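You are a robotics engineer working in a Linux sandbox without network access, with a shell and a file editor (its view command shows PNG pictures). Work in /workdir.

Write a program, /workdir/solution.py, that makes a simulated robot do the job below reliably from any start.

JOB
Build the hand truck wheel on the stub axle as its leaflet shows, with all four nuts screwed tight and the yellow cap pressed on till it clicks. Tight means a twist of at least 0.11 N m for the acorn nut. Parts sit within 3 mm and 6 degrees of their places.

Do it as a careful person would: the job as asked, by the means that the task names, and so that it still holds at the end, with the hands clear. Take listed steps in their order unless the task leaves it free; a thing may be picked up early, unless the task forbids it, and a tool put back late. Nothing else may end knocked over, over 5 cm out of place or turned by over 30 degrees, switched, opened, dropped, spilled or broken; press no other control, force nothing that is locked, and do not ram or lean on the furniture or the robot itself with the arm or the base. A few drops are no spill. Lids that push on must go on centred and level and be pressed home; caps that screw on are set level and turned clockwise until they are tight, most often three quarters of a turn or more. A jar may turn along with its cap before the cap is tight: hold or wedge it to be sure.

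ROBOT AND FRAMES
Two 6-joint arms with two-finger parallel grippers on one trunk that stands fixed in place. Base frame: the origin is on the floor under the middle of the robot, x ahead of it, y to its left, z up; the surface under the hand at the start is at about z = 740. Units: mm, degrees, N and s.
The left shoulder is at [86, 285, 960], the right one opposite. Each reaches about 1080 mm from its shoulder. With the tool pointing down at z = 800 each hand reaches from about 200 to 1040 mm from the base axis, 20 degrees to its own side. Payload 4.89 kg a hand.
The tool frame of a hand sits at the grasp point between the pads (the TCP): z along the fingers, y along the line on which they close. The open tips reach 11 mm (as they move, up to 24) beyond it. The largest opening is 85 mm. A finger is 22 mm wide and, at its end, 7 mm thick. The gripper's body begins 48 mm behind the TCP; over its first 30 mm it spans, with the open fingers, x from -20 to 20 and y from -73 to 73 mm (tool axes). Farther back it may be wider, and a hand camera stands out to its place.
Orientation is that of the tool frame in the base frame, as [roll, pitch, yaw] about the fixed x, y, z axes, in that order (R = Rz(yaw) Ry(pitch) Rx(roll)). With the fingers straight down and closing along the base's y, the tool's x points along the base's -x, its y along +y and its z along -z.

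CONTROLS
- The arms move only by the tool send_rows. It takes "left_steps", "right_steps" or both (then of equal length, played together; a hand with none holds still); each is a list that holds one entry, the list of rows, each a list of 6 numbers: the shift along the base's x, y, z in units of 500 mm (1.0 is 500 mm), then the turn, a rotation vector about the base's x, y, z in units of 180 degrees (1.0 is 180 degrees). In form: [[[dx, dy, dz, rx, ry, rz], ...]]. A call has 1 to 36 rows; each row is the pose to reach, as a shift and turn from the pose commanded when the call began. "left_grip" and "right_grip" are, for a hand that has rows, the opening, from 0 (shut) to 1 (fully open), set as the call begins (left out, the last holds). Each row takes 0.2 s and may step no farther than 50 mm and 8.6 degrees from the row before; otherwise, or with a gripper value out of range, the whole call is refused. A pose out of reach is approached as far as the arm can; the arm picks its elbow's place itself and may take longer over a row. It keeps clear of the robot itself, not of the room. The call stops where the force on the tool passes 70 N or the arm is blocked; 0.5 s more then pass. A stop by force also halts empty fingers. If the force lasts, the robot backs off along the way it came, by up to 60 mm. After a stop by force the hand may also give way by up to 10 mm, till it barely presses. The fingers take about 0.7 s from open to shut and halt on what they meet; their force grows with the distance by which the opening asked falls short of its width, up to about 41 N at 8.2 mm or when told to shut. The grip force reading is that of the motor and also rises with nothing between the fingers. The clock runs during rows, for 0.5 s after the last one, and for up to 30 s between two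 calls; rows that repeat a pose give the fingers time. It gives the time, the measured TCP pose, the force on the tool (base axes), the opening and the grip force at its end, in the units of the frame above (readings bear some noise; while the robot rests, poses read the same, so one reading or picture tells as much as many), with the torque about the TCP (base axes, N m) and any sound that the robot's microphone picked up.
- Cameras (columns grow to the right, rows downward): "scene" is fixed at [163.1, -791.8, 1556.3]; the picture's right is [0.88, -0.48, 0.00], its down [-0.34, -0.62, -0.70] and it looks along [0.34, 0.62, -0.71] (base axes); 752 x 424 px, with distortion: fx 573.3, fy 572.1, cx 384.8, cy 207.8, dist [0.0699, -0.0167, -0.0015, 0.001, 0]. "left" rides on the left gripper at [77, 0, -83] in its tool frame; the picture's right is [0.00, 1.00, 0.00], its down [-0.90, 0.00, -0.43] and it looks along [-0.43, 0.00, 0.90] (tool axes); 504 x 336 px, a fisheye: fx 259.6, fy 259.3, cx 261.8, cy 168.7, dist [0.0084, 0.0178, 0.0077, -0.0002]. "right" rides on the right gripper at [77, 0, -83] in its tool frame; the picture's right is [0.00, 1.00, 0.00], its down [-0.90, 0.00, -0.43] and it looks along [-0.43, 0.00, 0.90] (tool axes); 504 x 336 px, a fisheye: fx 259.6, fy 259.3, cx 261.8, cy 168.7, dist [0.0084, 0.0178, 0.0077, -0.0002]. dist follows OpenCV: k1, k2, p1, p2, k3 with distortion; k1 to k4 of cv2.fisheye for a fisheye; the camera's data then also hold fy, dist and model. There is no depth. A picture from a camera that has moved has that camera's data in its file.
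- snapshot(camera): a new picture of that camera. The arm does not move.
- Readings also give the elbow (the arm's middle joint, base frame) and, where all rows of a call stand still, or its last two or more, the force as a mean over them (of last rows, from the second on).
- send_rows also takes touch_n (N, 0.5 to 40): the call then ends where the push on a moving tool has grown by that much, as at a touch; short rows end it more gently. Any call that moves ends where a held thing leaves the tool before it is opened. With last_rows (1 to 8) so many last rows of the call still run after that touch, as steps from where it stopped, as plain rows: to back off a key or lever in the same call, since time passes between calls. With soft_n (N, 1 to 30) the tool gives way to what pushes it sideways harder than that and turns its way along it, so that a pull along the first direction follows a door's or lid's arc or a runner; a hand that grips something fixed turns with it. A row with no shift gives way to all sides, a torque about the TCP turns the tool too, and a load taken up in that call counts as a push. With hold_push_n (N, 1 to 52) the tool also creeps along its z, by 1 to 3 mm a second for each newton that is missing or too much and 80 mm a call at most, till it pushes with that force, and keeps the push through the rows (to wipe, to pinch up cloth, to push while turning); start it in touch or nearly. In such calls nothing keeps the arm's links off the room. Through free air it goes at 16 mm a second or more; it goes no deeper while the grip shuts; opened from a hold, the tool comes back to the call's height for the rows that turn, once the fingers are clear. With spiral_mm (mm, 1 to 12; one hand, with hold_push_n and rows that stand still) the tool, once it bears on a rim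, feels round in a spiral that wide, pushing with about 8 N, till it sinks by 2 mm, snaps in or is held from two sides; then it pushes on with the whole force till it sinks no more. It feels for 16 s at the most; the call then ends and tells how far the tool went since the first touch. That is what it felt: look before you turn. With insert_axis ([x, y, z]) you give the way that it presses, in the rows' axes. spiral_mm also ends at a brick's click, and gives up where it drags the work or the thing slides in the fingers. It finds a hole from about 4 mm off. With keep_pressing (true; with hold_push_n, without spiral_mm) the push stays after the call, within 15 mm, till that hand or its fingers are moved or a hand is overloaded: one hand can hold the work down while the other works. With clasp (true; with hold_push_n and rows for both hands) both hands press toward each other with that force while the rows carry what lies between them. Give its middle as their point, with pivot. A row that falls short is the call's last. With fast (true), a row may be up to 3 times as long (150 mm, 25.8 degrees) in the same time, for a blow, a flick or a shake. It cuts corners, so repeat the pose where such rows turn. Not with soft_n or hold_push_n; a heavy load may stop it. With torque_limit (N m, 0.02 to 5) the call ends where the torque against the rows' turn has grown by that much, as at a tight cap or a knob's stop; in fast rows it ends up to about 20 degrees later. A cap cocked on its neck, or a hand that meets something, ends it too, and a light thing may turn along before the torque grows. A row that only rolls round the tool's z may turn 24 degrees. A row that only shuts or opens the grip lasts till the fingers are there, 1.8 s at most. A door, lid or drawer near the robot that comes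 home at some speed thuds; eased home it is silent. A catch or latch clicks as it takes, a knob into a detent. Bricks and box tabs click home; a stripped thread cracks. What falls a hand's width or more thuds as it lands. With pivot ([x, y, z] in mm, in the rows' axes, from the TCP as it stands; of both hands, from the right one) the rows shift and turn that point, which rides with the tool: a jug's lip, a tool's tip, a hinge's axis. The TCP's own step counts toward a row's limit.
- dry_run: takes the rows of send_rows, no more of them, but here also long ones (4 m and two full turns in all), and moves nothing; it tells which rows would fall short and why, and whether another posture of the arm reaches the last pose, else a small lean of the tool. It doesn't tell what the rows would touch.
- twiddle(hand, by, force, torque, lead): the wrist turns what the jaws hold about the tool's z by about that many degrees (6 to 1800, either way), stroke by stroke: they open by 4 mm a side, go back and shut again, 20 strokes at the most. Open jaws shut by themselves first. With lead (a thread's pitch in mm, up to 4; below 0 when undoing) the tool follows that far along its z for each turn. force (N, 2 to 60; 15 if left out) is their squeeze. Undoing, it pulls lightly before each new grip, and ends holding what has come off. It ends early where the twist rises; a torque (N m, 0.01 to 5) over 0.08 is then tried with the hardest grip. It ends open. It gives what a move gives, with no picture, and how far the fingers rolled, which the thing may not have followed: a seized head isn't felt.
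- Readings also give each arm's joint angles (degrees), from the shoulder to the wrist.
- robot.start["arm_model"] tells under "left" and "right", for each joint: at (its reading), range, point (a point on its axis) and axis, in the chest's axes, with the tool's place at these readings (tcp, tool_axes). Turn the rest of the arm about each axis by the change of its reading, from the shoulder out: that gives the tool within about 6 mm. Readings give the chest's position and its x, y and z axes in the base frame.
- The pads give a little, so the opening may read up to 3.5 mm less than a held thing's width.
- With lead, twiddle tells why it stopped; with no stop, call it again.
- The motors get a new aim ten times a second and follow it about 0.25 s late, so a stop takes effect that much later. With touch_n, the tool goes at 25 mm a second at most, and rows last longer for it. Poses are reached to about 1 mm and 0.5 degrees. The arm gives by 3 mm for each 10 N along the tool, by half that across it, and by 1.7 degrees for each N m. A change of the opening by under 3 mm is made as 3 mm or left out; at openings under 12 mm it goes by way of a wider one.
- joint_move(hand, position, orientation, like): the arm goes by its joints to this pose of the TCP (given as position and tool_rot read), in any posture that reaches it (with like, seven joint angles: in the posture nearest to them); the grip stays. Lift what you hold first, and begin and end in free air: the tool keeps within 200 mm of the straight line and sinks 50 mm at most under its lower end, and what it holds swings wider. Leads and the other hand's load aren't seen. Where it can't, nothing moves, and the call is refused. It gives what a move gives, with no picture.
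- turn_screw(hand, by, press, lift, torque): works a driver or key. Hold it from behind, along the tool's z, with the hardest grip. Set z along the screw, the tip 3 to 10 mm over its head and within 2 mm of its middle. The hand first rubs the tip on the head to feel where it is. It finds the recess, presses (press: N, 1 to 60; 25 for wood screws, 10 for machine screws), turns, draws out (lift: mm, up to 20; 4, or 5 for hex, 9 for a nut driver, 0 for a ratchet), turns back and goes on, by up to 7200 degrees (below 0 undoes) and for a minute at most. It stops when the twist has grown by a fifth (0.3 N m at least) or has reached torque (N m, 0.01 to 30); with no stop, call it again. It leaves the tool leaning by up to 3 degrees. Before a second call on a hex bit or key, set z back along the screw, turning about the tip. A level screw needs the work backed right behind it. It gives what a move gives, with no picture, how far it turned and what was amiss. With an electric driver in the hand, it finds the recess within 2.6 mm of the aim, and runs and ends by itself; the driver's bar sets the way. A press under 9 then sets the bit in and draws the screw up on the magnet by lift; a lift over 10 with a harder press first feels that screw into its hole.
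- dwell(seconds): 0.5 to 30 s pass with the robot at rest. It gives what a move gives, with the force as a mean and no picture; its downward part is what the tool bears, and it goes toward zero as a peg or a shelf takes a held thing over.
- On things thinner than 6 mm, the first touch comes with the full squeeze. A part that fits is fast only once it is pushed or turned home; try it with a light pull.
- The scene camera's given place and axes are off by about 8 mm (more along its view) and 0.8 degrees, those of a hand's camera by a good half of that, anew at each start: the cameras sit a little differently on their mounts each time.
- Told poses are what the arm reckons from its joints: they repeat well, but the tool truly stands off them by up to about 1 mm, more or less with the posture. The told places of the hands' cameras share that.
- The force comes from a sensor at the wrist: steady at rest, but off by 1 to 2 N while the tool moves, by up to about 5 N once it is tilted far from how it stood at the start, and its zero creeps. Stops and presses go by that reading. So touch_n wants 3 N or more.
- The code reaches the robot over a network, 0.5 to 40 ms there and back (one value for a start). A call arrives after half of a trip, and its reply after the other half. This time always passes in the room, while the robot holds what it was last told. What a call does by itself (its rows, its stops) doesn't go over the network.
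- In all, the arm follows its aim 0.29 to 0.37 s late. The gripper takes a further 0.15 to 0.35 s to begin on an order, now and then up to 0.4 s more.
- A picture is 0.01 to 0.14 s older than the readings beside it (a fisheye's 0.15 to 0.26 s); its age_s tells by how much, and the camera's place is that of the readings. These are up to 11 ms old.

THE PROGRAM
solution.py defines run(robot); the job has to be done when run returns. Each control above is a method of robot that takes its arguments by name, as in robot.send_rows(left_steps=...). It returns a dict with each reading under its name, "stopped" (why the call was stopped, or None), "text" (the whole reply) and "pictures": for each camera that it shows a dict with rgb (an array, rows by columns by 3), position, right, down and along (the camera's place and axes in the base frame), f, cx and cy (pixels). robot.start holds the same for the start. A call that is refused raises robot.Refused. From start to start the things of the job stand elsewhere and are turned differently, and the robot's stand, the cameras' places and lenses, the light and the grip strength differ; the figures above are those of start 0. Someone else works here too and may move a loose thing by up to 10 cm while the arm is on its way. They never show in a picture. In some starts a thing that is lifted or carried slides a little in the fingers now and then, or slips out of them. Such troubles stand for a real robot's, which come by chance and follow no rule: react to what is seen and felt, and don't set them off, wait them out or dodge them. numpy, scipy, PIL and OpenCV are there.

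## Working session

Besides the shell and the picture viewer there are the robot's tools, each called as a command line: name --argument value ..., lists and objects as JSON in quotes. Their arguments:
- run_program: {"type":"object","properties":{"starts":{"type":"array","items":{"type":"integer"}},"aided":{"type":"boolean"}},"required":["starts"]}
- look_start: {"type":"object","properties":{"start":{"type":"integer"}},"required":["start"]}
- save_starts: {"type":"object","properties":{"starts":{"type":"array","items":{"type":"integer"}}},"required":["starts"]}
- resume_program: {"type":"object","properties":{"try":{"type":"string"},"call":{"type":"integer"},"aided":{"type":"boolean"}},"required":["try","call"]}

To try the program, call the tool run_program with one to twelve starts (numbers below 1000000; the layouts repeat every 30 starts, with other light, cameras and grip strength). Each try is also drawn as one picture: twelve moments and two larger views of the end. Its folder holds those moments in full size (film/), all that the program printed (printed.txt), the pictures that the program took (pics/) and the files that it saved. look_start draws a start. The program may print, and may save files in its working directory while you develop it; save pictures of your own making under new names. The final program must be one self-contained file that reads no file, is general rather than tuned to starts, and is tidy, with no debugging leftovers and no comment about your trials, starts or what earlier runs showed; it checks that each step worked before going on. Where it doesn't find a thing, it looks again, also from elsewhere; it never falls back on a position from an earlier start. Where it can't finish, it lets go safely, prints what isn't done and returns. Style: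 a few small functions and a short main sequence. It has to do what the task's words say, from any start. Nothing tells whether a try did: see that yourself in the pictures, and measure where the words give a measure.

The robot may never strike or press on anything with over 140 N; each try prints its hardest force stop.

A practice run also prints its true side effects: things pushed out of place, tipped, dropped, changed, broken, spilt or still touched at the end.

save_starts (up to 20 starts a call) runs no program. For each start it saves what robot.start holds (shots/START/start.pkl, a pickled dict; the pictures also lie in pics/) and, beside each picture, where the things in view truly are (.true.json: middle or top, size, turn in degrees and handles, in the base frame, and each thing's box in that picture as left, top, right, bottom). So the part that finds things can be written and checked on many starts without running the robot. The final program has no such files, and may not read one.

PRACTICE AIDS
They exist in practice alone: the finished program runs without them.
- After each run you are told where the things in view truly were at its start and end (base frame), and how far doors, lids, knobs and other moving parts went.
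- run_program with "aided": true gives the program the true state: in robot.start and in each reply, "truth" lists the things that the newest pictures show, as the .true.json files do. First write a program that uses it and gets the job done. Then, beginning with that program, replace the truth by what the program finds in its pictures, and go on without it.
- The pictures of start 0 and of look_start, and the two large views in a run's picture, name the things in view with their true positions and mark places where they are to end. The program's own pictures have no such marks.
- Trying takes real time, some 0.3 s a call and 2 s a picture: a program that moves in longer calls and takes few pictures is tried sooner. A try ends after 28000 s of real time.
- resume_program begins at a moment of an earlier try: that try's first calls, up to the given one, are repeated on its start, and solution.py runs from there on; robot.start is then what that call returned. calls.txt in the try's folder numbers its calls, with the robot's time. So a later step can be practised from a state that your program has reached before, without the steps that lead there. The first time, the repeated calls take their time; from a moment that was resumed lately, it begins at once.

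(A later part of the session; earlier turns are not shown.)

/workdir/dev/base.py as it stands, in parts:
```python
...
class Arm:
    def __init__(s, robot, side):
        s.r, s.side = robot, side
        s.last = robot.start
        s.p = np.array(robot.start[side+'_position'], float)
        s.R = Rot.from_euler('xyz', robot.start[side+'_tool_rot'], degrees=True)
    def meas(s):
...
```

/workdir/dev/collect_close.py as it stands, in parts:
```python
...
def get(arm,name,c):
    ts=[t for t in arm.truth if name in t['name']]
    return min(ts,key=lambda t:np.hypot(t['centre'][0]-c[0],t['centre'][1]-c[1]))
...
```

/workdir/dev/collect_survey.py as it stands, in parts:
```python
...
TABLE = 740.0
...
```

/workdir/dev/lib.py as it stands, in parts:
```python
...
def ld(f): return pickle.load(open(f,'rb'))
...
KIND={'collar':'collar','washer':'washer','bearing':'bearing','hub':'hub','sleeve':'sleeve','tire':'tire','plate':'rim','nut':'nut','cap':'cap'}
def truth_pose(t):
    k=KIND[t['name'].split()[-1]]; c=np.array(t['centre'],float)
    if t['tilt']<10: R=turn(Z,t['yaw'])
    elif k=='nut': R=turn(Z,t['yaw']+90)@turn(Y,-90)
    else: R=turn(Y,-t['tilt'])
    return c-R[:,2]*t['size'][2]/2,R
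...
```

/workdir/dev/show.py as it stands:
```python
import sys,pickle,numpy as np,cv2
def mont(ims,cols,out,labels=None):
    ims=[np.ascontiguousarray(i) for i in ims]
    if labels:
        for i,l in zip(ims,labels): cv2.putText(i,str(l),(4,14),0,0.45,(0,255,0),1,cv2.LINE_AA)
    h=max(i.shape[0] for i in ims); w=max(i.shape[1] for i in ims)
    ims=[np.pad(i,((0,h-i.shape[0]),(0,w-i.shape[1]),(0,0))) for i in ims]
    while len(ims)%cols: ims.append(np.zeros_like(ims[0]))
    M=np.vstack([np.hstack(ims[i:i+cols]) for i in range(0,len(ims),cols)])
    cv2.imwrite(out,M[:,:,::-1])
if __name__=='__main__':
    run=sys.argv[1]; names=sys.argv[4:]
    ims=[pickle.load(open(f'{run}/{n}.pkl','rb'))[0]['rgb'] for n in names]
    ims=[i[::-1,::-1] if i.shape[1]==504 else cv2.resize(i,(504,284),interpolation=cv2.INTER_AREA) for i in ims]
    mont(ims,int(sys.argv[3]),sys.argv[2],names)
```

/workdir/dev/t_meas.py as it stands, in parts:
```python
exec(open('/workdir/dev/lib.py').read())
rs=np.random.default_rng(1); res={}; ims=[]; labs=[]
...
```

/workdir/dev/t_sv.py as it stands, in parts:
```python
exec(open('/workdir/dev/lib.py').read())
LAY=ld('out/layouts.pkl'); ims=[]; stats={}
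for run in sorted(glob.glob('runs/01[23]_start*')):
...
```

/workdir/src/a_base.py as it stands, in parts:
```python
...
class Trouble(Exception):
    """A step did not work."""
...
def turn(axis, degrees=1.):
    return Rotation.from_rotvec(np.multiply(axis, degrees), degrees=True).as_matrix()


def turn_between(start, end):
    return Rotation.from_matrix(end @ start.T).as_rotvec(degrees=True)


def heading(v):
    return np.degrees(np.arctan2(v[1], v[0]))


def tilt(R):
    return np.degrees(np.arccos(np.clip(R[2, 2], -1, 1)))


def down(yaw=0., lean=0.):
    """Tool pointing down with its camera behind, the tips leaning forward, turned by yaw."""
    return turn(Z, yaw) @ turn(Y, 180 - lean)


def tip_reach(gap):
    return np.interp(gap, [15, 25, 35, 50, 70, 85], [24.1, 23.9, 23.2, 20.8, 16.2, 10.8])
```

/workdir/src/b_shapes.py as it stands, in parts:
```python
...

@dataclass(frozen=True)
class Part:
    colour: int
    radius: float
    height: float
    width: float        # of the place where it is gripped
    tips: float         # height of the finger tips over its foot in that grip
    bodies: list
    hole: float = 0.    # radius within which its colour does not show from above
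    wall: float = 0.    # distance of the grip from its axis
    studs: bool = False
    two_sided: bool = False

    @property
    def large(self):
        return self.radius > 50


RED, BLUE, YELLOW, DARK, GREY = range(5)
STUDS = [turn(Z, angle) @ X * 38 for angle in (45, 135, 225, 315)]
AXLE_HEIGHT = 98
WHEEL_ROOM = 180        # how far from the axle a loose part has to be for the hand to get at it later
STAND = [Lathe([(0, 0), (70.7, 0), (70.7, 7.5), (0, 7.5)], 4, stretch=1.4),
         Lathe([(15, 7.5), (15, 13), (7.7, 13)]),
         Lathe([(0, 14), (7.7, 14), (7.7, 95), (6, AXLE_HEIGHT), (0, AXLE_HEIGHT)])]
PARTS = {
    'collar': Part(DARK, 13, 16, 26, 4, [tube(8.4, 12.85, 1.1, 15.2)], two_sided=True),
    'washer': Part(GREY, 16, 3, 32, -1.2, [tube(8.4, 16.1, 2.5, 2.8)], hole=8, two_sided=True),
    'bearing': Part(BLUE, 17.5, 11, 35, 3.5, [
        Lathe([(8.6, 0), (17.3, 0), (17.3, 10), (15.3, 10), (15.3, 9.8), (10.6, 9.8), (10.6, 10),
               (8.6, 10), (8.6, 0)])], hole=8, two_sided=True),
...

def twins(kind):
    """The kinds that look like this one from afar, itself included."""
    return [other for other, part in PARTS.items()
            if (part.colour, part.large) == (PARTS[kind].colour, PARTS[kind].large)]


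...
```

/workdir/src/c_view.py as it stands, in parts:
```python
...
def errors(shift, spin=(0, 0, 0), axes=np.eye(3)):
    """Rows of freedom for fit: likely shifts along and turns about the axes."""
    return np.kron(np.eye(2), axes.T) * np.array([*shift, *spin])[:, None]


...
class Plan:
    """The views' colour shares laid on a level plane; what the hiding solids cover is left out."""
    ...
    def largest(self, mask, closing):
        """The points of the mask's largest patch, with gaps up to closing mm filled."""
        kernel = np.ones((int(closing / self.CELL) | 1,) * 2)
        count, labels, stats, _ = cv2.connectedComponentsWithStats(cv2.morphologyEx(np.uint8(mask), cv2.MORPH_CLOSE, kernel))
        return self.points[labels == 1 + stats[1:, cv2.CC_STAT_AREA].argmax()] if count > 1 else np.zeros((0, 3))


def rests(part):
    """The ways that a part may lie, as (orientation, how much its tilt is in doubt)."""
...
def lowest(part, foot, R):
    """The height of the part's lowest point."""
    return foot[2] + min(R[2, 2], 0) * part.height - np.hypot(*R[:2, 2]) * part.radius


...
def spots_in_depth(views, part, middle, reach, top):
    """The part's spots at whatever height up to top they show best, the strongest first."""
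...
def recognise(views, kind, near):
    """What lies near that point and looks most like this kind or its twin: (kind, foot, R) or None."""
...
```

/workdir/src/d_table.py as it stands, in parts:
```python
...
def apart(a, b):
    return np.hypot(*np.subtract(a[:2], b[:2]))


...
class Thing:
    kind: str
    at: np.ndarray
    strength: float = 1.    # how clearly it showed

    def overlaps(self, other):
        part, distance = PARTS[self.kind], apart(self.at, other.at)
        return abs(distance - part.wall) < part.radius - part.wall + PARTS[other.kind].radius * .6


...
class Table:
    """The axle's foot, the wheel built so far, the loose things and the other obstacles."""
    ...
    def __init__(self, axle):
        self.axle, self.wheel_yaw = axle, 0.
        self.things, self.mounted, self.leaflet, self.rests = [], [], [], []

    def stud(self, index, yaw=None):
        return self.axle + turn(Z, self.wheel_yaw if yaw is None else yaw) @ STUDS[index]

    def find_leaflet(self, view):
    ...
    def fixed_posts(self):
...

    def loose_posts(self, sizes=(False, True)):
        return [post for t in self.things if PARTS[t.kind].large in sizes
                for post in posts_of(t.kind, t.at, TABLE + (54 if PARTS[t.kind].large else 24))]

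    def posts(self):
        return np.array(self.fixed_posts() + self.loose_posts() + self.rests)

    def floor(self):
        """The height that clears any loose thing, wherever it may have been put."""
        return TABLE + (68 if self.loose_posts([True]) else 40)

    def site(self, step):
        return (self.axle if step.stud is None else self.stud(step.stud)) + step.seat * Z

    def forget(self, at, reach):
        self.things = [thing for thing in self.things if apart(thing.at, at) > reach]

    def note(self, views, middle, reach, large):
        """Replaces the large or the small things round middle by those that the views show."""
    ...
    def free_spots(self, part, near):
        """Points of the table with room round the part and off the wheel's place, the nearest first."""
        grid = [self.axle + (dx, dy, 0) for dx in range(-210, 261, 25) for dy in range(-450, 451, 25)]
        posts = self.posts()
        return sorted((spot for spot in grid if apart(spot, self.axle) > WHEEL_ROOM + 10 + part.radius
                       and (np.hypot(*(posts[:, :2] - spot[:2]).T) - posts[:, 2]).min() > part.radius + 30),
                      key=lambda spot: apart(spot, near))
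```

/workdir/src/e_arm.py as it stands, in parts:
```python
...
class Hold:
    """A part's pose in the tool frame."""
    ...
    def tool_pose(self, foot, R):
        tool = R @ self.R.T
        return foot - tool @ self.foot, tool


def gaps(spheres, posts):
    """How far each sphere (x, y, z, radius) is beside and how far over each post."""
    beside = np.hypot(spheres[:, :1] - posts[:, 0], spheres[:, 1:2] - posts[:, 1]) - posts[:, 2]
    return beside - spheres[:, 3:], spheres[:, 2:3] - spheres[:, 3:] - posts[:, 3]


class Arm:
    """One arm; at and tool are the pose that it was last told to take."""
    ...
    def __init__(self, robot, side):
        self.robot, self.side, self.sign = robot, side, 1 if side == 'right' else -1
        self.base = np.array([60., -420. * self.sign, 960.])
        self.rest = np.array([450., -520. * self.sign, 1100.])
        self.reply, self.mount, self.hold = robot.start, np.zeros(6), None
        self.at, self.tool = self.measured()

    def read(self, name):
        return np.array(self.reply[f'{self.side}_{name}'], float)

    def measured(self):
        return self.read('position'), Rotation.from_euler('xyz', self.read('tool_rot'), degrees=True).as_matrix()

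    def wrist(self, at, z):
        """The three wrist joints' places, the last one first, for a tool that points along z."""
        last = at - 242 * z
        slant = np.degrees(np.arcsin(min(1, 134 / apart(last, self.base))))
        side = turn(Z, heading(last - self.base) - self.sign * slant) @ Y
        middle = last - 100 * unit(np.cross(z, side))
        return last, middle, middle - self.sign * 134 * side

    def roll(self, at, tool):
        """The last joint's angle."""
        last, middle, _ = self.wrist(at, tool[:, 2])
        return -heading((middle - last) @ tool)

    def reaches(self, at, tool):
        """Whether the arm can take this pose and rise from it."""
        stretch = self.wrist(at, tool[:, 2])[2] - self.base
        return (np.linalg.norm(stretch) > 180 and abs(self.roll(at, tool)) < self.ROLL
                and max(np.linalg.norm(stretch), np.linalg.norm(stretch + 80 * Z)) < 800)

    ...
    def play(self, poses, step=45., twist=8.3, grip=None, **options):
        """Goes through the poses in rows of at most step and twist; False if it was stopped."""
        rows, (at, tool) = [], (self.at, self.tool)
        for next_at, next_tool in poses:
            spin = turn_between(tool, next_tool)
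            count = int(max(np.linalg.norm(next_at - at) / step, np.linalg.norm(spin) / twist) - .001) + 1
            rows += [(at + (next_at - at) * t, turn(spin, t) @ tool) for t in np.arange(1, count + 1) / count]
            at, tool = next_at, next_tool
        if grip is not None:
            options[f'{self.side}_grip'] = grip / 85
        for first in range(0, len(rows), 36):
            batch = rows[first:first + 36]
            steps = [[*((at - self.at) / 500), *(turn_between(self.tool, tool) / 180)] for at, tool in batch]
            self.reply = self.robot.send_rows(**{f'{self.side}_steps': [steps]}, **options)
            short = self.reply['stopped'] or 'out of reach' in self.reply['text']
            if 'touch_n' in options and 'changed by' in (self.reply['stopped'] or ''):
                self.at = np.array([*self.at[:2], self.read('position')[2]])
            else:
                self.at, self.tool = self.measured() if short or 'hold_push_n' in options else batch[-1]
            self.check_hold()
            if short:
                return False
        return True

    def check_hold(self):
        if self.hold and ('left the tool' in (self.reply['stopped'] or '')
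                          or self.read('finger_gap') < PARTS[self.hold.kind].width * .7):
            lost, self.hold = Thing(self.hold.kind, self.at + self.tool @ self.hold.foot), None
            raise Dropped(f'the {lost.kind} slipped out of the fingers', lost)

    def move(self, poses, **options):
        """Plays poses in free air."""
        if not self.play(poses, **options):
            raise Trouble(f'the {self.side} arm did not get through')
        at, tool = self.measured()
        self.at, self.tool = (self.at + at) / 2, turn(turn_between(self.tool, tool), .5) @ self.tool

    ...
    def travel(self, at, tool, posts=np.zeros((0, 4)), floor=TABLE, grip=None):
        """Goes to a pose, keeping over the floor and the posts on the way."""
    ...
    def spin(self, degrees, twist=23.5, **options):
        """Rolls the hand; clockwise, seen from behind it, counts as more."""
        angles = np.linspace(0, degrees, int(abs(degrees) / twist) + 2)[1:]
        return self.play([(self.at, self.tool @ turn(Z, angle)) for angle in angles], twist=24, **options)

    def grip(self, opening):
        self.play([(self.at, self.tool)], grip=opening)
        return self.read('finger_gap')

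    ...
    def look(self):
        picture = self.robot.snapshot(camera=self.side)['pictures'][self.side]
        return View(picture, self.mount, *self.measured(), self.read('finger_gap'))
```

```bash
cd /workdir; python3 - <<'E'
s=open('src/b_shapes.py').read()
a=s.index('@dataclass(frozen=True)\nclass Step'); b=s.index('def twins')
s=s[:a]+'''@dataclass(frozen=True)
class Step:
    """One step of the leaflet; the heights are over the table."""
    kind: str
    seat: float                     # where the part's foot ends
    entry: float = AXLE_HEIGHT      # where it meets what it has to slip over
    ledge: float = 0.               # what the finger tips cannot get below
    stud: int = None


STEPS = [Step('collar', 14, ledge=29), Step('washer', 30), Step('bearing', 33), Step('hub', 33, 44),
         Step('sleeve', 44, ledge=79), Step('bearing', 68, ledge=79), Step('tire', 29, 66, 68),
         Step('rim', 67, 85), *(Step('nut', 69.5, 85, stud=stud) for stud in (0, 2, 1, 3)),
         Step('washer', 79, ledge=79), Step('cap', 83)]
THREAD, PITCH = 7.5, 1.25       # how far a nut is screwed down, and how far by one turn
TIGHT = .2                      # N m


'''+s[b:]
open('src/b_shapes.py','w').write(s)

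s=open('src/d_table.py').read()
s=s.replace("""    strength: float = 1.    # how clearly it showed
""","""    strength: float = 1.    # how clearly it showed
    pose: tuple = None      # known after a close look
""")
s=s.replace("""        self.axle, self.wheel_yaw = axle, 0.
        self.things, self.mounted, self.leaflet, self.rests = [], [], [], []

    def stud(self, index, yaw=None):
        return self.axle + turn(Z, self.wheel_yaw if yaw is None else yaw) @ STUDS[index]
""","""        self.axle, self.wheel, self.wheel_yaw = axle, axle, 0.
        self.things, self.mounted, self.leaflet, self.rests = [], [], [], []

    def stud(self, index):
        return self.wheel + turn(Z, self.wheel_yaw) @ STUDS[index]

    def site(self, step):
        if step.stud is not None:
            return self.stud(step.stud) + step.seat * Z
        return (self.wheel if step.kind in ('tire', 'rim') else self.axle) + step.seat * Z

    def find_wheel(self, view):
        \"\"\"Measures by the bare studs how the wheel, which spins freely, stands on the axle.\"\"\"
        hub = next((step for step in self.mounted if step.kind == 'hub'), None)
        bare = [stud for i, stud in enumerate(PARTS['hub'].bodies[1:]) if all(step.stud != i for step in self.mounted)]
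        if hub and bare:
            foot, R, *_ = fit([view], bare, self.site(hub), turn(Z, self.wheel_yaw), errors((.6, .6, 0), (0, 0, 4)))
            self.wheel, self.wheel_yaw = foot - hub.seat * Z, heading(R[:, 0])
""")
s=s.replace("""    def site(self, step):
        return (self.axle if step.stud is None else self.stud(step.stud)) + step.seat * Z

    def forget(self, at, reach):
        self.things = [thing for thing in self.things if apart(thing.at, at) > reach]

""","""    def add(self, thing):
        \"\"\"Lists the thing in place of others of its size that were thought to be there.\"\"\"
        part = PARTS[thing.kind]
        self.things = [thing] + [other for other in self.things if PARTS[other.kind].large != part.large
                                 or apart(other.at, thing.at) > part.radius * .6 + 10]

""")
s=s.replace("""    def loose_posts(self, sizes=(False, True)):
        return [post for t in self.things if PARTS[t.kind].large in sizes
""","""    def loose_posts(self, sizes=(False, True), without=None):
        return [post for t in self.things if PARTS[t.kind].large in sizes and t is not without
""").replace("""    def posts(self):
        return np.array(self.fixed_posts() + self.loose_posts() + self.rests)
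""","""    def posts(self, without=None):
        \"\"\"All obstacles, or all but one thing and what it lies on.\"\"\"
        posts = self.fixed_posts() + self.loose_posts(without=without) + self.rests
        return np.array([post for post in posts if not (without and apart(post, without.at) < post[2] > 20)])
""")
open('src/d_table.py','w').write(s)
s=open('src/e_arm.py').read()
s=s.replace("""        return (np.linalg.norm(stretch) > 180 and abs(self.roll(at, tool)) < self.ROLL
""","""        return (np.linalg.norm(stretch) > 180 and abs(self.roll(at, tool)) < self.ROLL and self.sign * at[1] < 320
""").replace("""        self.reply, self.mount, self.hold = robot.start, np.zeros(6), None
""","""        self.reply, self.mount, self.hold, self.heard = robot.start, np.zeros(6), None, ''
""").replace("""            short = self.reply['stopped'] or""","""            self.heard += str(self.reply.get('heard') or '')
            short = self.reply['stopped'] or""")
open('src/e_arm.py','w').write(s)
E
cat > src/f_cell.py <<'E'


# ---------------------------------------------------------------- finding and fetching parts

def grips(kind, foot, R):
    """Ways to grip a part: (tool point, tool, hold, how far the tool leans from the part's axis)."""
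    part, lying = PARTS[kind], tilt(R) > 60
    ends = [(foot, R), (foot + R[:, 2] * part.height, R @ turn(X, 180))][:2 if lying and part.two_sided else 1]
    leans = (-65, -55, 55, 65) if lying else (0,) if kind == 'washer' else (0, -15, 15, -30, 30)
    for (foot, R), lean in product(ends, leans):
        if tilt(R) > 8 and not part.studs:
            spins = heading(R[2]), heading(R[2]) + 180
        else:
            spins = range(0, 360, 90 if part.studs else 60 if kind == 'nut' else 15)
        for frame in (R @ turn(Z, spin) for spin in spins):
            tool, low_corner = frame @ down(0, lean), 1.5 if lean and not part.large else part.tips
            tip = foot + frame @ [np.clip(lean / 6, -5, 5), part.wall, low_corner + 11 * abs(np.sin(np.radians(lean)))]
            if lying:
                tip[2] = max(tip[2], lowest(part, foot, R) + 1.5 + 11 * abs(tool[2, 0]))
            at = tip - tool[:, 2] * tip_reach(part.width)
            yield at, tool, Hold(kind, (foot - at) @ tool, tool.T @ frame), lean


def cheapest(options):
    """The options whose first item, the cost, is finite, the cheapest first."""
    return sorted((option for option in options if option[0] < np.inf), key=lambda option: option[0])


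class Cell:
    """The two arms at the table; one works while the other rests."""

    def __init__(self, robot):
        self.arms = self.right, self.left = Arm(robot, 'right'), Arm(robot, 'left')
        self.busy, self.table, self.lost = self.right, None, None
        self.setbacks, self.random = 0, np.random.default_rng(0)

    def go(self, arm, at, tool, grip=None):
        around = (self.table.posts(), self.table.floor()) if self.table else ()
        for other in self.arms:
            if other is not arm and np.linalg.norm(other.at - other.rest) > 20:
                other.travel(other.rest, down(), *around)
        self.busy = arm
        arm.travel(at, tool, *around, grip=grip)

    def effort(self, arm, at, tool, gap, posts):
        """What speaks against a pose. After setbacks chance has a say, so that other poses get tried."""
        if not arm.reaches(at, tool):
            return np.inf
        spheres = arm.spheres(at, tool, gap)
        room, over_table = np.maximum(*gaps(spheres, posts)).min(), spheres[:, 2] - spheres[:, 3] - TABLE
        if room < -8 or np.any(over_table < np.where(spheres[:, 3], 8, -2)):
            return np.inf
        return (180 - tilt(tool) + 5 * max(15 - room, 0) + 15 * (arm is not self.busy)
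                + abs(arm.roll(at, tool) - arm.roll(arm.at, arm.tool)) / 20
                + self.random.uniform(0, 10 * min(self.setbacks, 4)))

    def find_stand(self):
        for at in ([540, -130, 1060], [620, -330, 1060], [620, 100, 1060]):
            self.go(self.right, np.array(at, float), down(), 85)
            plan = Plan([self.right.look()], np.array([650, at[1], TABLE + 8]), (250, 330))
            plate = plan.largest(plan.colours[..., BLUE] > .4, 12)
            if len(plate) > 2500:
                return np.array([*cv2.minAreaRect(np.float32(plate[:, :2]))[0], TABLE])
        raise Trouble('the stub axle is not in sight')

    def calibrate(self, arm, doubt):
        """Fits the stand and the camera's mount to views from all round; returns the axle's foot."""
        aim, views, poses = self.table.axle + 8 * Z, [], []
        for yaw in range(-160, 180, 60):
            tools = [down(yaw, lean) for lean in (0, 20, -20)]
            options = [(aim - tool @ [-30, 0, 142], tool) for tool in tools]
            poses += cheapest((self.effort(arm, *pose, 85, self.table.posts()), *pose) for pose in options)[:1]
        for _, at, tool in sorted(poses, key=lambda pose: arm.roll(*pose[1:])):
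            self.go(arm, at, tool, 85)
            views.append(arm.look())
        arm.mount[:] = 0
        freedom = np.diag([doubt, doubt, 0, 0, 0, 1, 4, 4, 4, .5, .5, .5])
        foot, _, _, sharpness = fit(views, STAND, self.table.axle, np.eye(3), freedom, (20, 12, 8, 5, 3, 3, 2, 2))
        if sharpness < 1.2:
            raise Trouble('the stub axle does not show clearly')
        return foot

    def overview(self):
        views = []
        for (arm, dy), (dx, lean) in product([(self.left, 330), (self.right, -330), (self.right, 0)], [(-72, -12), (90, 10)]):
            shift = self.random.uniform(-40, 40) * (self.setbacks > 0)
            self.go(arm, self.table.axle + [dx, dy + shift, 300], down(shift / 2, lean), 85)
            views.append(arm.look())
        return views

    def list_things(self, views):
        for large in (True, False):
            self.table.note(views, self.table.axle, self.table.REACH, large)

    def survey(self):
        """Finds the axle, the leaflet and the parts."""
        table = self.table = Table(self.find_stand())
        views = self.overview()
        table.find_leaflet(views[-1])
        table.axle = table.wheel = self.calibrate(self.right, 6)
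        self.calibrate(self.left, .5)
        table.find_leaflet(views[-1])
        self.list_things(views)
        table.rests = [(*thing.at[:2], 25, TABLE + 14) for thing in table.things if thing.kind == 'washer']
        return True

    def look_at(self, point, distance):
        """Two views of the point, a quarter turn apart."""
        options, posts = [], self.table.posts()
        for arm, yaw, lean, away, quarter in product(self.arms, range(0, 360, 30), (0, -20, 20, -40, 40),
                                                     (distance, distance + 50), (90, -90)):
            tool = down(yaw, lean)
            at, other = point - away * tool[:, 2], tool @ turn(Z, quarter)
            if arm.reaches(at, other) and (cost := self.effort(arm, at, tool, 85, posts)) < np.inf:
                cost += self.effort(arm, at, other, 85, posts) + 40 * (arm is self.left) + away
                options.append((cost, arm, at, tool, quarter))
        for _, arm, at, tool, quarter in cheapest(options):
            self.go(arm, at, tool, 85)
            first = arm.look()
            arm.spin(quarter)
            return [first, arm.look()]
        raise Trouble('there is no room to look at a part')

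    def examine(self, thing):
        """Takes a close look at a listed thing and its neighbours; returns what it is, if anything."""
        part = PARTS[thing.kind]
        self.table.things.remove(thing)
        self.table.things.append(seen := Thing(thing.kind, thing.at))
        views = self.look_at(thing.at, 62 + .9 * part.radius)
        self.table.things.remove(seen)
        if part.large:
            self.table.note(views, thing.at, 160, True)
        self.table.note(views, thing.at, 120, False)
        if result := recognise(views, thing.kind, thing.at):
            kind, foot, R = result
            self.table.add(found := Thing(kind, foot + R[:, 2] * PARTS[kind].height / 2, pose=(foot, R)))
            return found

    def look_for_lost(self):
        """Lists what may be the dropped part, on the table or on top of something."""
        lost, self.lost, part = self.lost, None, PARTS[self.lost.kind]
        views = self.look_at(np.array([*lost.at[:2], TABLE + 40]), 150)
        self.table.note(views, lost.at, 200, part.large)
        for strength, point in spots_in_depth(views, part, lost.at, 130, TABLE + 90)[:3]:
            if all(apart(point, thing.at) > 20 for thing in self.table.things if thing.kind in twins(lost.kind)):
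                self.table.things.append(Thing(lost.kind, point, strength))

    def find(self, kind):
        """A loose part of this kind, with its pose."""
        if self.lost:
            self.look_for_lost()
        tried = [self.table.site(step) + PARTS[step.kind].height / 2 * Z for step in self.table.mounted
                 if step.kind in twins(kind)]
        for _ in range(8):
            likely = cheapest((apart(t.at, self.busy.at) / 2000 + .3 * (t.kind != kind) - min(t.strength, .5), t)
                              for t in self.table.things
                              if t.kind in twins(kind) and all(np.linalg.norm(t.at - at) > 20 for at in tried))
            if not likely:
                break
            tried.append(likely[0][1].at)
            found = self.examine(likely[0][1])
            if found and found.kind == kind:
                return found
        self.list_things(self.overview())
        raise Trouble(f'no {kind} found')

    def place_for(self, arm, hold, near):
        """(spot, tool point, tool) to stand the held part where the right hand can take it from above."""
        part, posts = PARTS[hold.kind], self.table.posts()
        spots = [spot for spot in self.table.free_spots(part, near)
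                 if 380 < apart(spot, self.right.base) < 840 and spot[1] < 300]
        for first in range(0, len(spots), 12):
            poses = [(spot, *hold.tool_pose(spot, turn(Z, yaw)))
                     for spot, yaw in product(spots[first:first + 12], range(0, 360, 30))]
            for _, pose in cheapest((self.effort(arm, *pose[1:], part.width + 14, posts) + apart(pose[0], near) / 10, pose)
                                    for pose in poses):
                return pose

    def take(self, thing, aside=False):
        """Picks the thing up. True if the right hand now holds it ready to be mounted; otherwise it
        has been stood upright on a free spot."""
        part, posts, options = PARTS[thing.kind], self.table.posts(without=thing), []
        for arm, (at, tool, hold, lean), spare in product(self.arms, grips(thing.kind, *thing.pose), (19, 11)):
            ready, opening = arm is self.right and not lean and not aside, part.width + spare + 6 * bool(part.wall)
            cost = self.effort(arm, at, tool, opening, posts) + 50 * (not ready) + abs(lean) / 2 - spare
            options.append((cost, arm, at, tool, hold, opening, ready))
        for _, arm, at, tool, hold, opening, ready in cheapest(options)[:30]:
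            if ready or self.place_for(arm, hold, thing.at):
                break
        else:
            raise Trouble(f'there is no way to grip the {thing.kind}')
        self.go(arm, at + 25 * Z, tool, opening)
        if arm.lower(25, 6) < 21:
            raise Trouble(f'the fingers met something over the {thing.kind}')
        if not -4 < arm.grip(0) - part.width < 2.5:
            arm.grip(opening)
            raise Trouble(f'the fingers missed the {thing.kind}')
        hold.foot[2] += (at - arm.read('position')) @ tool[:, 2]
        arm.hold = hold
        self.table.things.remove(thing)
        if not ready:
            self.put_down(arm)
        return ready

    def put_down(self, arm):
        if not (place := self.place_for(arm, arm.hold, arm.at)):
            raise Trouble(f'there is no room for the {arm.hold.kind}')
        self.go(arm, place[1] + 14 * Z, place[2])
        self.let_go(arm, 16)

    def let_go(self, arm, depth):
        """Lowers what the hand holds until it rests, and opens the fingers."""
        arm.lower(depth, 4)
        hold, arm.hold, part = arm.hold, None, PARTS[arm.hold.kind]
        arm.grip(part.width + 14)
        self.table.add(Thing(hold.kind, arm.at + arm.tool @ (hold.foot + hold.R[:, 2] * part.height / 2)))

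    def recover(self, trouble):
        """Empties the hand after a setback."""
        print(trouble.args[0])
        self.setbacks, arm = self.setbacks + 1, self.busy
        if isinstance(trouble, Dropped):
            self.lost = trouble.args[1]
            arm.grip(PARTS[self.lost.kind].width + 10)
        try:
            if arm.hold and self.setbacks % 4:
                self.put_down(arm)
            elif arm.hold:
                self.let_go(arm, 170)
        except Trouble as further:
            self.recover(further)

    def persist(self, action, *arguments, attempts=14):
        """Repeats the action until it reports success; False if it never does."""
        self.setbacks = 0
        for _ in range(attempts):
            try:
                if action(*arguments):
                    return True
            except Trouble as trouble:
                self.recover(trouble)
        return False
E
cat > src/g_job.py <<'E'


# ---------------------------------------------------------------- building the wheel

def make_room(cell):
    """Moves off one small part that the wheel would hide; True once none is left."""
    if cell.lost:
        cell.look_for_lost()
    for thing in cell.table.things:
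        if thing.kind in ('nut', 'washer', 'cap') and 50 < apart(thing.at, cell.table.axle) < WHEEL_ROOM:
            if (found := cell.examine(thing)) and found.kind != 'sleeve':
                cell.take(found, aside=True)
            return False
    return True


def aim(cell, step):
    """Holds the part over its site, checks in a picture how it sits in the fingers and lines it up."""
    arm, table, hold = cell.right, cell.table, cell.right.hold

    def pose(quarter):
        over = np.array([*table.site(step)[:2], TABLE + AXLE_HEIGHT + 15])
        return hold.tool_pose(over, turn(Z, table.wheel_yaw + quarter))

    quarter = min((0, 90, 180, 270), key=lambda q: cell.effort(arm, *pose(q), PARTS[step.kind].width, table.posts()))
    cell.go(arm, *pose(quarter))
    view, (at, tool) = arm.look(), arm.measured()
    doubt = errors((1, .3, 1), (.5, 2, 3 * PARTS[step.kind].studs), tool)
    foot, R, _, sharpness = fit([view], PARTS[step.kind].bodies, at + tool @ hold.foot, tool @ hold.R, doubt)
    hold.foot, hold.R = (foot - at) @ tool, tool.T @ R
    if step.stud is not None:
        table.find_wheel(view)
    arm.move([pose(quarter)])


def slip_on(cell, step):
    """Lowers the held part onto the axle or stud as far as it or the fingers go."""
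    arm, hold = cell.right, cell.right.hold
    tips = hold.foot[2] - tip_reach(PARTS[step.kind].width)
    goal = max(step.seat + THREAD * (step.stud is not None), step.ledge - tips)

    def height():
        at, tool = arm.measured()
        return (at + tool @ hold.foot)[2] - TABLE

    arm.lower(height() - goal + 1.5, 7, [height() - step.entry])
    if height() > goal + 2:
        arm.play([(arm.at, arm.tool)], hold_push_n=10, spiral_mm=4)
    if height() > goal + 2:
        raise Trouble(f'the {step.kind} does not go on')


def press_home(arm):
    arm.lower(9, 19)
    if 'snap' not in arm.heard and 'click' not in arm.heard:
        raise Trouble('the cap did not click')


def screw_down(arm, at):
    """Turns the nut under the hand clockwise, stroke by stroke, until it is tight."""
    turned, free_run = 0., THREAD / PITCH * 360 - 300
    while turned < 2 * free_run:
        arm.grip(21)
        arm.move([(at, arm.tool)])
        arm.spin(-60 * ((arm.roll(arm.at, arm.tool) + arm.ROLL) // 60))
        idle, start = arm.read('wrist_torque')[2], arm.roll(arm.at, arm.tool)
        if abs(arm.grip(0) - PARTS['nut'].width) > 3:
            raise Trouble('the nut is not between the fingers')
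        stroke = 60 * ((arm.ROLL - start) // 60)
        quick = np.clip(free_run - turned, 0, stroke)
        free = ((not quick or arm.spin(quick, torque_limit=.08))
                and (quick == stroke or arm.spin(stroke - quick, 6, torque_limit=.06)))
        for _ in range(0 if free else 10):
            if arm.read('wrist_torque')[2] - idle > TIGHT:
                return turned + arm.roll(arm.at, arm.tool) - start
            arm.spin(2.5)
        turned += arm.roll(arm.at, arm.tool) - start
    raise Trouble('the nut does not get tight')


def is_seated(cell, step):
    """Looks whether the part is in its place."""
    arm, table, part = cell.right, cell.table, PARTS[step.kind]
    site = table.site(step)
    height = max(site[2] + part.height + 45 + .7 * part.radius, TABLE + AXLE_HEIGHT + 30)
    cell.go(arm, np.array([*site[:2], height]), down(table.wheel_yaw + 90 * round(heading(-arm.tool[:, 0]) / 90)), 85)
    view = arm.look()
    doubt = errors((.7, .7, 2), (1.5, 1.5, 4 * part.studs))
    foot, R, _, sharpness = fit([view], part.bodies, site, turn(Z, table.wheel_yaw), doubt)
    if sharpness < .5 or np.linalg.norm(foot - site) > 6 or tilt(R) > 6:
        return False
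    table.mounted.append(step)
    table.find_wheel(view)
    cell.lost = None
    return True


def mount(cell, step):
    """One attempt at a step; True if the part is on."""
    arm, table = cell.right, cell.table
    if cell.lost and step.stud is None and apart(cell.lost.at, table.axle) < 25 and is_seated(cell, step):
        return True
    if not cell.take(cell.find(step.kind)):
        return False
    aim(cell, step)
    arm.heard = ''
    slip_on(cell, step)
    if step.kind == 'cap':
        press_home(arm)
    arm.hold = None
    if step.stud is not None:
        shift = table.wheel + STUDS[step.stud] - table.stud(step.stud)
        arm.play([(arm.at + shift + Z, arm.tool)], step=3)
        table.wheel_yaw = 0.
        screw_down(arm, table.stud(step.stud) + (81 + tip_reach(13)) * Z)
    arm.grip(PARTS[step.kind].width + 9)
    cell.lost = Thing(step.kind, table.site(step))
    return is_seated(cell, step)


def withdraw(cell):
    for arm in cell.arms:
        cell.persist(lambda: cell.go(arm, arm.rest, down()) or True, attempts=2)


def run(robot):
    cell, steps = Cell(robot), list(STEPS)
    if cell.persist(cell.survey, attempts=3):
        while steps:
            if steps[0].kind in ('hub', 'tire'):
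                cell.persist(make_room, cell)
            if not cell.persist(mount, cell, steps[0]):
                break
            steps.pop(0)
    withdraw(cell)
    print('Not done: ' + ', '.join(step.kind for step in steps) if steps else 'The wheel is built.')
E
cat > dev/t_plan.py <<'E'
exec(open('/workdir/dev/lib.py').read())
# kinematic dry run of the planner on the true layouts
LAY=ld('out/layouts.pkl')
class Fake:
    def __init__(s):
        s.start={}; s.t=0; s.bad=[]; s.P={}
        for side,p in (('right',[540,-149,1060.]),('left',[653,399,1034.])):
            s.P[side]=[np.array(p,float),down(),85.]
        s.start=s.rep()
    def rep(s):
        r={'stopped':None,'text':''}
        for side,(p,R,g) in s.P.items():
            r[side+'_position']=p; r[side+'_tool_rot']=Rotation.from_matrix(R).as_euler('xyz',degrees=True); r[side+'_finger_gap']=g; r[side+'_wrist_torque']=np.zeros(3)
        return r
    def send_rows(s,**k):
        side='right' if 'right_steps' in k else 'left'; p0,R0,g=s.P[side]; p,R=p0,R0; arm=getattr(s.cell,side)
        for row in k[side+'_steps'][0]:
            q,Q=p0+np.array(row[:3])*500,turn(np.array(row[3:])*180)@R0
            d,a=np.linalg.norm(q-p),np.linalg.norm(turn_between(R,Q)); f=3 if k.get('fast') else 1
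            pure=d<1e-6 and abs(Q[:,2]@R[:,2]-1)<1e-9
            assert d<=50*f and a<=(24 if pure else 8.6*f),(d,a)
            p,R=q,Q; s.t+=.2
            st=np.linalg.norm(arm.wrist(p,R[:,2])[2]-arm.base)
            if not 170<st<812 or abs(arm.roll(p,R))>172: s.bad.append((side,p.round(),round(st),round(arm.roll(p,R))))
        s.t+=.5
        if side+'_grip' in k: g=k[side+'_grip']*85 or s.width
        s.P[side]=[p,R,g]; return s.rep()
Arm.look=lambda a:None
def one(n):
    ax,T=LAY[n]; rob=Fake(); cell=rob.cell=Cell(rob); tb=cell.table=Table(np.array([*ax,TABLE])); out=[]
    lf=[t for t in T if 'leaflet' in t['name']][0]; back=turn(Z,lf['yaw']+90)@X; side=turn(Z,lf['yaw'])@X; c=np.array(lf['centre'])-back*96
    tb.leaflet=[(*(c+side*u+back*d)[:2],14,TABLE+min(2*d+10,270)) for u in np.linspace(-210,210,22) for d in range(12,190,22)]
    cell.overview()
    for arm in cell.arms:
        cnt=[]; Arm.look=lambda a:cnt.append(1); global fit; fit=lambda v,b,f,R,*a:(f,R,1,2); cell.calibrate(arm,1); out.append(f'cal{len(cnt)}')
    for t in T:
        if t is not lf: tb.things.append(Thing(KIND[t['name'].split()[-1]],np.array(t['centre'],float),1,truth_pose(t)))
    tb.rests=[(*t.at[:2],25,TABLE+14) for t in tb.things if t.kind=='washer']
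    def examine(th):
        cell.look_at(th.at,62+.9*PARTS[th.kind].radius); rob.width=PARTS[th.kind].width
        if th.pose is None: th.pose=(np.array([*th.at[:2],TABLE]),np.eye(3))
        return th
    cell.examine=examine; take=cell.take
    def take2(th,aside=False):
        t0=time.time(); lo=Arm.lower; info=[]
        def lower(a,*x,**k):
            r=lo(a,*x,**k); room=np.maximum(*gaps(a.spheres(a.at,a.tool,a.read('finger_gap')),tb.posts(without=th))).min()
            info.append(f"{a.side[0]}{180-tilt(a.tool):.0f}"+(f'!{room:.0f}' if room<8 else '')); return r
        Arm.lower=lower
        try: r=take(th,aside)
        finally: Arm.lower=lo
        if info!=['r0']: out.append(th.kind+('*' if aside else '')+':'+'>'.join(info))
        return r
    cell.take=take2
    Table.find_wheel=lambda *a:None
    global screw_down,press_home; screw_down=press_home=lambda *a:None
    for st in STEPS:
        if st.kind in('hub','tire'): cell.persist(make_room,cell)
        if not any(t.kind==st.kind for t in tb.things): out.append('(no '+st.kind+')'); continue
        if not cell.persist(mount,cell,st,attempts=3): out.append('FAIL '+st.kind); break
    withdraw(cell)
    print(n,round(rob.t),' '.join(out),rob.bad[:2],flush=True)
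for n in map(int,sys.argv[1:]):
    one(n)
E
time python3 dev/t_plan.py 0
```

```text
0 422 cal5 cal5 nut:r25>r65 nut:l25>l65 nut:l25>l65 nut:l25>l65 []
real	0m26.553s
user	0m22.621s
sys	0m3.525s
```

```bash
cd /workdir; export OMP_NUM_THREADS=1 OPENBLAS_NUM_THREADS=1; (python3 dev/t_plan.py $(seq 1 15) > out/p1.txt 2>&1 &) ; time python3 dev/t_plan.py $(seq 16 29) > out/p2.txt 2>&1; sleep 25; cat out/p1.txt out/p2.txt | cut -c1-330
```

```text
Traceback (most recent call last):
  File "/workdir/dev/t_plan.py", line 64, in <module>
    one(n)
    ~~~^^^
  File "/workdir/dev/t_plan.py", line 31, in one
    lf=[t for t in T if 'leaflet' in t['name']][0]; back=turn(Z,lf['yaw']+90)@X; side=turn(Z,lf['yaw'])@X; c=np.array(lf['centre'])-back*96
       ~~~~~~~~~~~~~~~~~~~~~~~~~~~~~~~~~~~~~~~~^^^
IndexError: list index out of range
16 432 cal5 cal5 collar:r15>r15 nut:r25>r65 nut:l25>l65 nut:r25>r65 nut:r25>r65 []
Traceback (most recent call last):
  File "/workdir/dev/t_plan.py", line 64, in <module>
    one(n)
    ~~~^^^
  File "/workdir/dev/t_plan.py", line 31, in one
    lf=[t for t in T if 'leaflet' in t['name']][0]; back=turn(Z,lf['yaw']+90)@X; side=turn(Z,lf['yaw'])@X; c=np.array(lf['centre'])-back*96
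       ~~~~~~~~~~~~~~~~~~~~~~~~~~~~~~~~~~~~~~~~^^^
IndexError: list index out of range
real	0m23.829s
user	0m20.410s
sys	0m3.258s
```

```bash
cd /workdir; export OMP_NUM_THREADS=1 OPENBLAS_NUM_THREADS=1; python3 - <<'E'
exec(open('/workdir/dev/lib.py').read())
L=ld('out/layouts.pkl')
for run in sorted(glob.glob('runs/01[23]_start*')):
    n=int(run.split('start')[1]); T=[t for f in glob.glob(run+'/sv_*.pkl') for t in ld(f)[1]['truth'] if 'leaflet' in t['name']]
    print(n,np.array(T[0]['centre'][:2])-L[n][0],T[0]['yaw'],end='; ')
E
sed -i "s/lf=\[t for t in T if 'leaflet' in t\['name'\]\]\[0\]/lf=([t for t in T if 'leaflet' in t['name']]+[dict(centre=[ax[0]+331,ax[1]-14,873],yaw=-88)])[0]/" dev/t_plan.py
(python3 dev/t_plan.py $(seq 1 15) > out/p1.txt 2>&1 &) ; time python3 dev/t_plan.py $(seq 16 29) > out/p2.txt 2>&1; sleep 35; cat out/p1.txt out/p2.txt | cut -c1-330
```

```text
19 [334.   5.] -90.0; 2 [324. -37.] -93.0; 27 [271.  92.] -89.0; 8 [317.  -1.] -93.0; 1 [321.   6.] -92.0; 10 [320.  76.] -91.0; 11 [334.  17.] -89.0; 12 [307. -66.] -88.0; 13 [283.  74.] -90.0; 24 [324.   0.] -90.0; 3 [326. -58.] -88.0; 4 [329.  16.] -89.0; 5 [330. -79.] -92.0; 6 [329. -62.] -92.0; 7 [304.  -7.] -88.0; 9 [313.  49.] -88.0; there is no way to grip the nut
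there is no way to grip the nut
there is no way to grip the nut
there is no way to grip the nut
there is no way to grip the nut
there is no way to grip the nut
there is no way to grip the nut
there is no way to grip the nut
there is no way to grip the nut
there is no way to grip the nut
there is no way to grip the nut
there is no way to grip the nut
there is no way to grip the nut
there is no way to grip the nut
there is no way to grip the nut
there is no way to grip the nut
there is no way to grip the nut
there is no way to grip the nut
there is no way to grip the nut
there is no way to grip the nut
there is no way to grip the nut
there is no way to grip the nut
there is no way to grip the nut
there is no way to grip the nut
there is no way to grip the nut
there is no way to grip the nut
there is no way to grip the nut
there is no way to grip the nut
there is no way to grip the nut
there is no way to grip the nut
there is no way to grip the nut
1 375 cal5 cal5 sleeve:r0!4 nut:l25!2>l65 FAIL nut [('right', array([755.,  62., 816.]), 742, -177), ('right', array([755.,  62., 816.]), 742, -177)]
2 424 cal5 cal5 nut:r25>r65 nut:r25>r65 nut:r25>r65 nut:l25>l65 cap:r30>r30 []
3 439 cal5 cal5 collar:r15>r15 cap*:r0>r0 nut:r25>r65 nut:l25>l65 nut:r25!3>r65 nut:l25>l65 []
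there is no way to grip the nut
there is no way to grip the nut
there is no way to grip the nut
4 274 cal5 cal5 nut*:r25!-2>r65 cap*:r0>r0 FAIL nut []
5 425 cal5 cal5 nut:r25>r65 nut:l25>l65 nut:l25>l65 nut:l25>l65 []
6 417 cal5 cal5 bearing:r0!6 sleeve:r0!7 nut:r25>r65 nut:r25>r65 nut:l25>l65 nut:l25>l65 []
7 450 cal5 cal5 nut*:r25>r65 cap*:r0>r0 tire:l0>l0 nut:r25>r65 nut:l25>l65 nut:r25>r65 []
8 419 cal5 cal5 nut*:r25!-2>r65 nut:l25>l65 nut:r25>r65 nut:l25>l65 []
there is no way to grip the nut
there is no way to grip the nut
there is no way to grip the nut
9 315 cal5 cal5 nut*:r25>r65 nut:l25>l65 FAIL nut []
there is no way to grip the nut
there is no way to grip the nut
there is no way to grip the nut
10 347 cal5 cal5 nut:r25>r65 nut:l25>l65 nut:r25>r65 FAIL nut []
11 416 cal5 cal5 nut*:r25>r65 nut:r25>r65 nut:l25!5>l65 nut:r25>r65 []
12 438 cal5 cal5 cap*:r0>r0 sleeve:r15>r15 nut:r25!2>r65 nut:r25!-1>r65 nut:l25>l65 nut:r25>r65 []
13 427 cal5 cal5 nut:r25>r65 nut:l25>l65 nut:r25>r65 nut:l25>l65 cap:r0!6 []
16 432 cal5 cal5 collar:r15>r15 nut:r25>r65 nut:l25>l65 nut:r25>r65 nut:r25>r65 []
there is no way to grip the nut
there is no way to grip the nut
there is no way to grip the nut
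17 316 cal5 cal5 nut*:r25>r65 nut:l25>l65 FAIL nut []
there is no way to grip the nut
there is no way to grip the nut
there is no way to grip the nut
18 309 cal5 cal5 nut:r25>r65 nut:l25>l65 FAIL nut []
there is no way to grip the nut
there is no way to grip the nut
there is no way to grip the nut
19 266 cal5 cal5 nut:r25>r65 FAIL nut []
20 413 cal5 cal5 nut*:r25>r65 nut:r25>r65 nut:l25>l65 nut:l25>l65 []
21 419 cal5 cal6 nut*:r25!-2>r65 nut:r25!6>r65 nut:l25>l65 nut:l25>l65 []
there is no way to grip the nut
there is no way to grip the nut
there is no way to grip the nut
22 341 cal5 cal6 cap*:r0>r0 nut:l25>l65 nut:l25>l65 FAIL nut []
there is no way to grip the nut
there is no way to grip the nut
there is no way to grip the nut
23 264 cal5 cal5 nut:r25>r65 FAIL nut []
there is no way to grip the washer
there is no way to grip the washer
there is no way to grip the washer
24 392 cal5 cal5 cap*:r0>r0 nut:r25>r65 nut:r25>r65 nut:r25>r65 nut:r25>r65 FAIL washer []
there is no way to grip the nut
there is no way to grip the nut
there is no way to grip the nut
25 349 cal5 cal6 nut:r25>r65 nut:r25>r65 nut:l25>l65 FAIL nut []
there is no way to grip the nut
there is no way to grip the nut
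there is no way to grip the nut
26 228 cal5 cal5 FAIL nut []
27 413 cal5 cal5 nut*:r25>r65 nut:r25!-3>r65 nut:l25>l65 nut:l25>l65 []
there is no way to grip the nut
there is no way to grip the nut
there is no way to grip the nut
there is no way to grip the nut
there is no way to grip the nut
there is no way to grip the nut
there is no way to grip the nut
there is no way to grip the nut
there is no way to grip the nut
there is no way to grip the nut
there is no way to grip the nut
there is no way to grip the nut
there is no way to grip the nut
there is no way to grip the nut
there is no way to grip the nut
there is no way to grip the nut
there is no way to grip the nut
there is no way to grip the nut
there is no way to grip the nut
there is no way to grip the nut
there is no way to grip the nut
there is no way to grip the nut
there is no way to grip the nut
there is no way to grip the nut
there is no way to grip the nut
there is no way to grip the nut
there is no way to grip the nut
there is no way to grip the nut
there is no way to grip the nut
there is no way to grip the nut
there is no way to grip the nut
28 329 cal5 cal5 FAIL nut [('right', array([ 715., -135.,  816.]), 610, 178), ('right', array([ 715., -135.,  816.]), 610, 178)]
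there is no way to grip the nut
there is no way to grip the nut
there is no way to grip the nut
29 361 cal5 cal5 nut*:l25>l65 nut:r25>r65 nut:l25>l65 FAIL nut []
real	8m25.114s
user	7m2.394s
sys	1m16.510s
```

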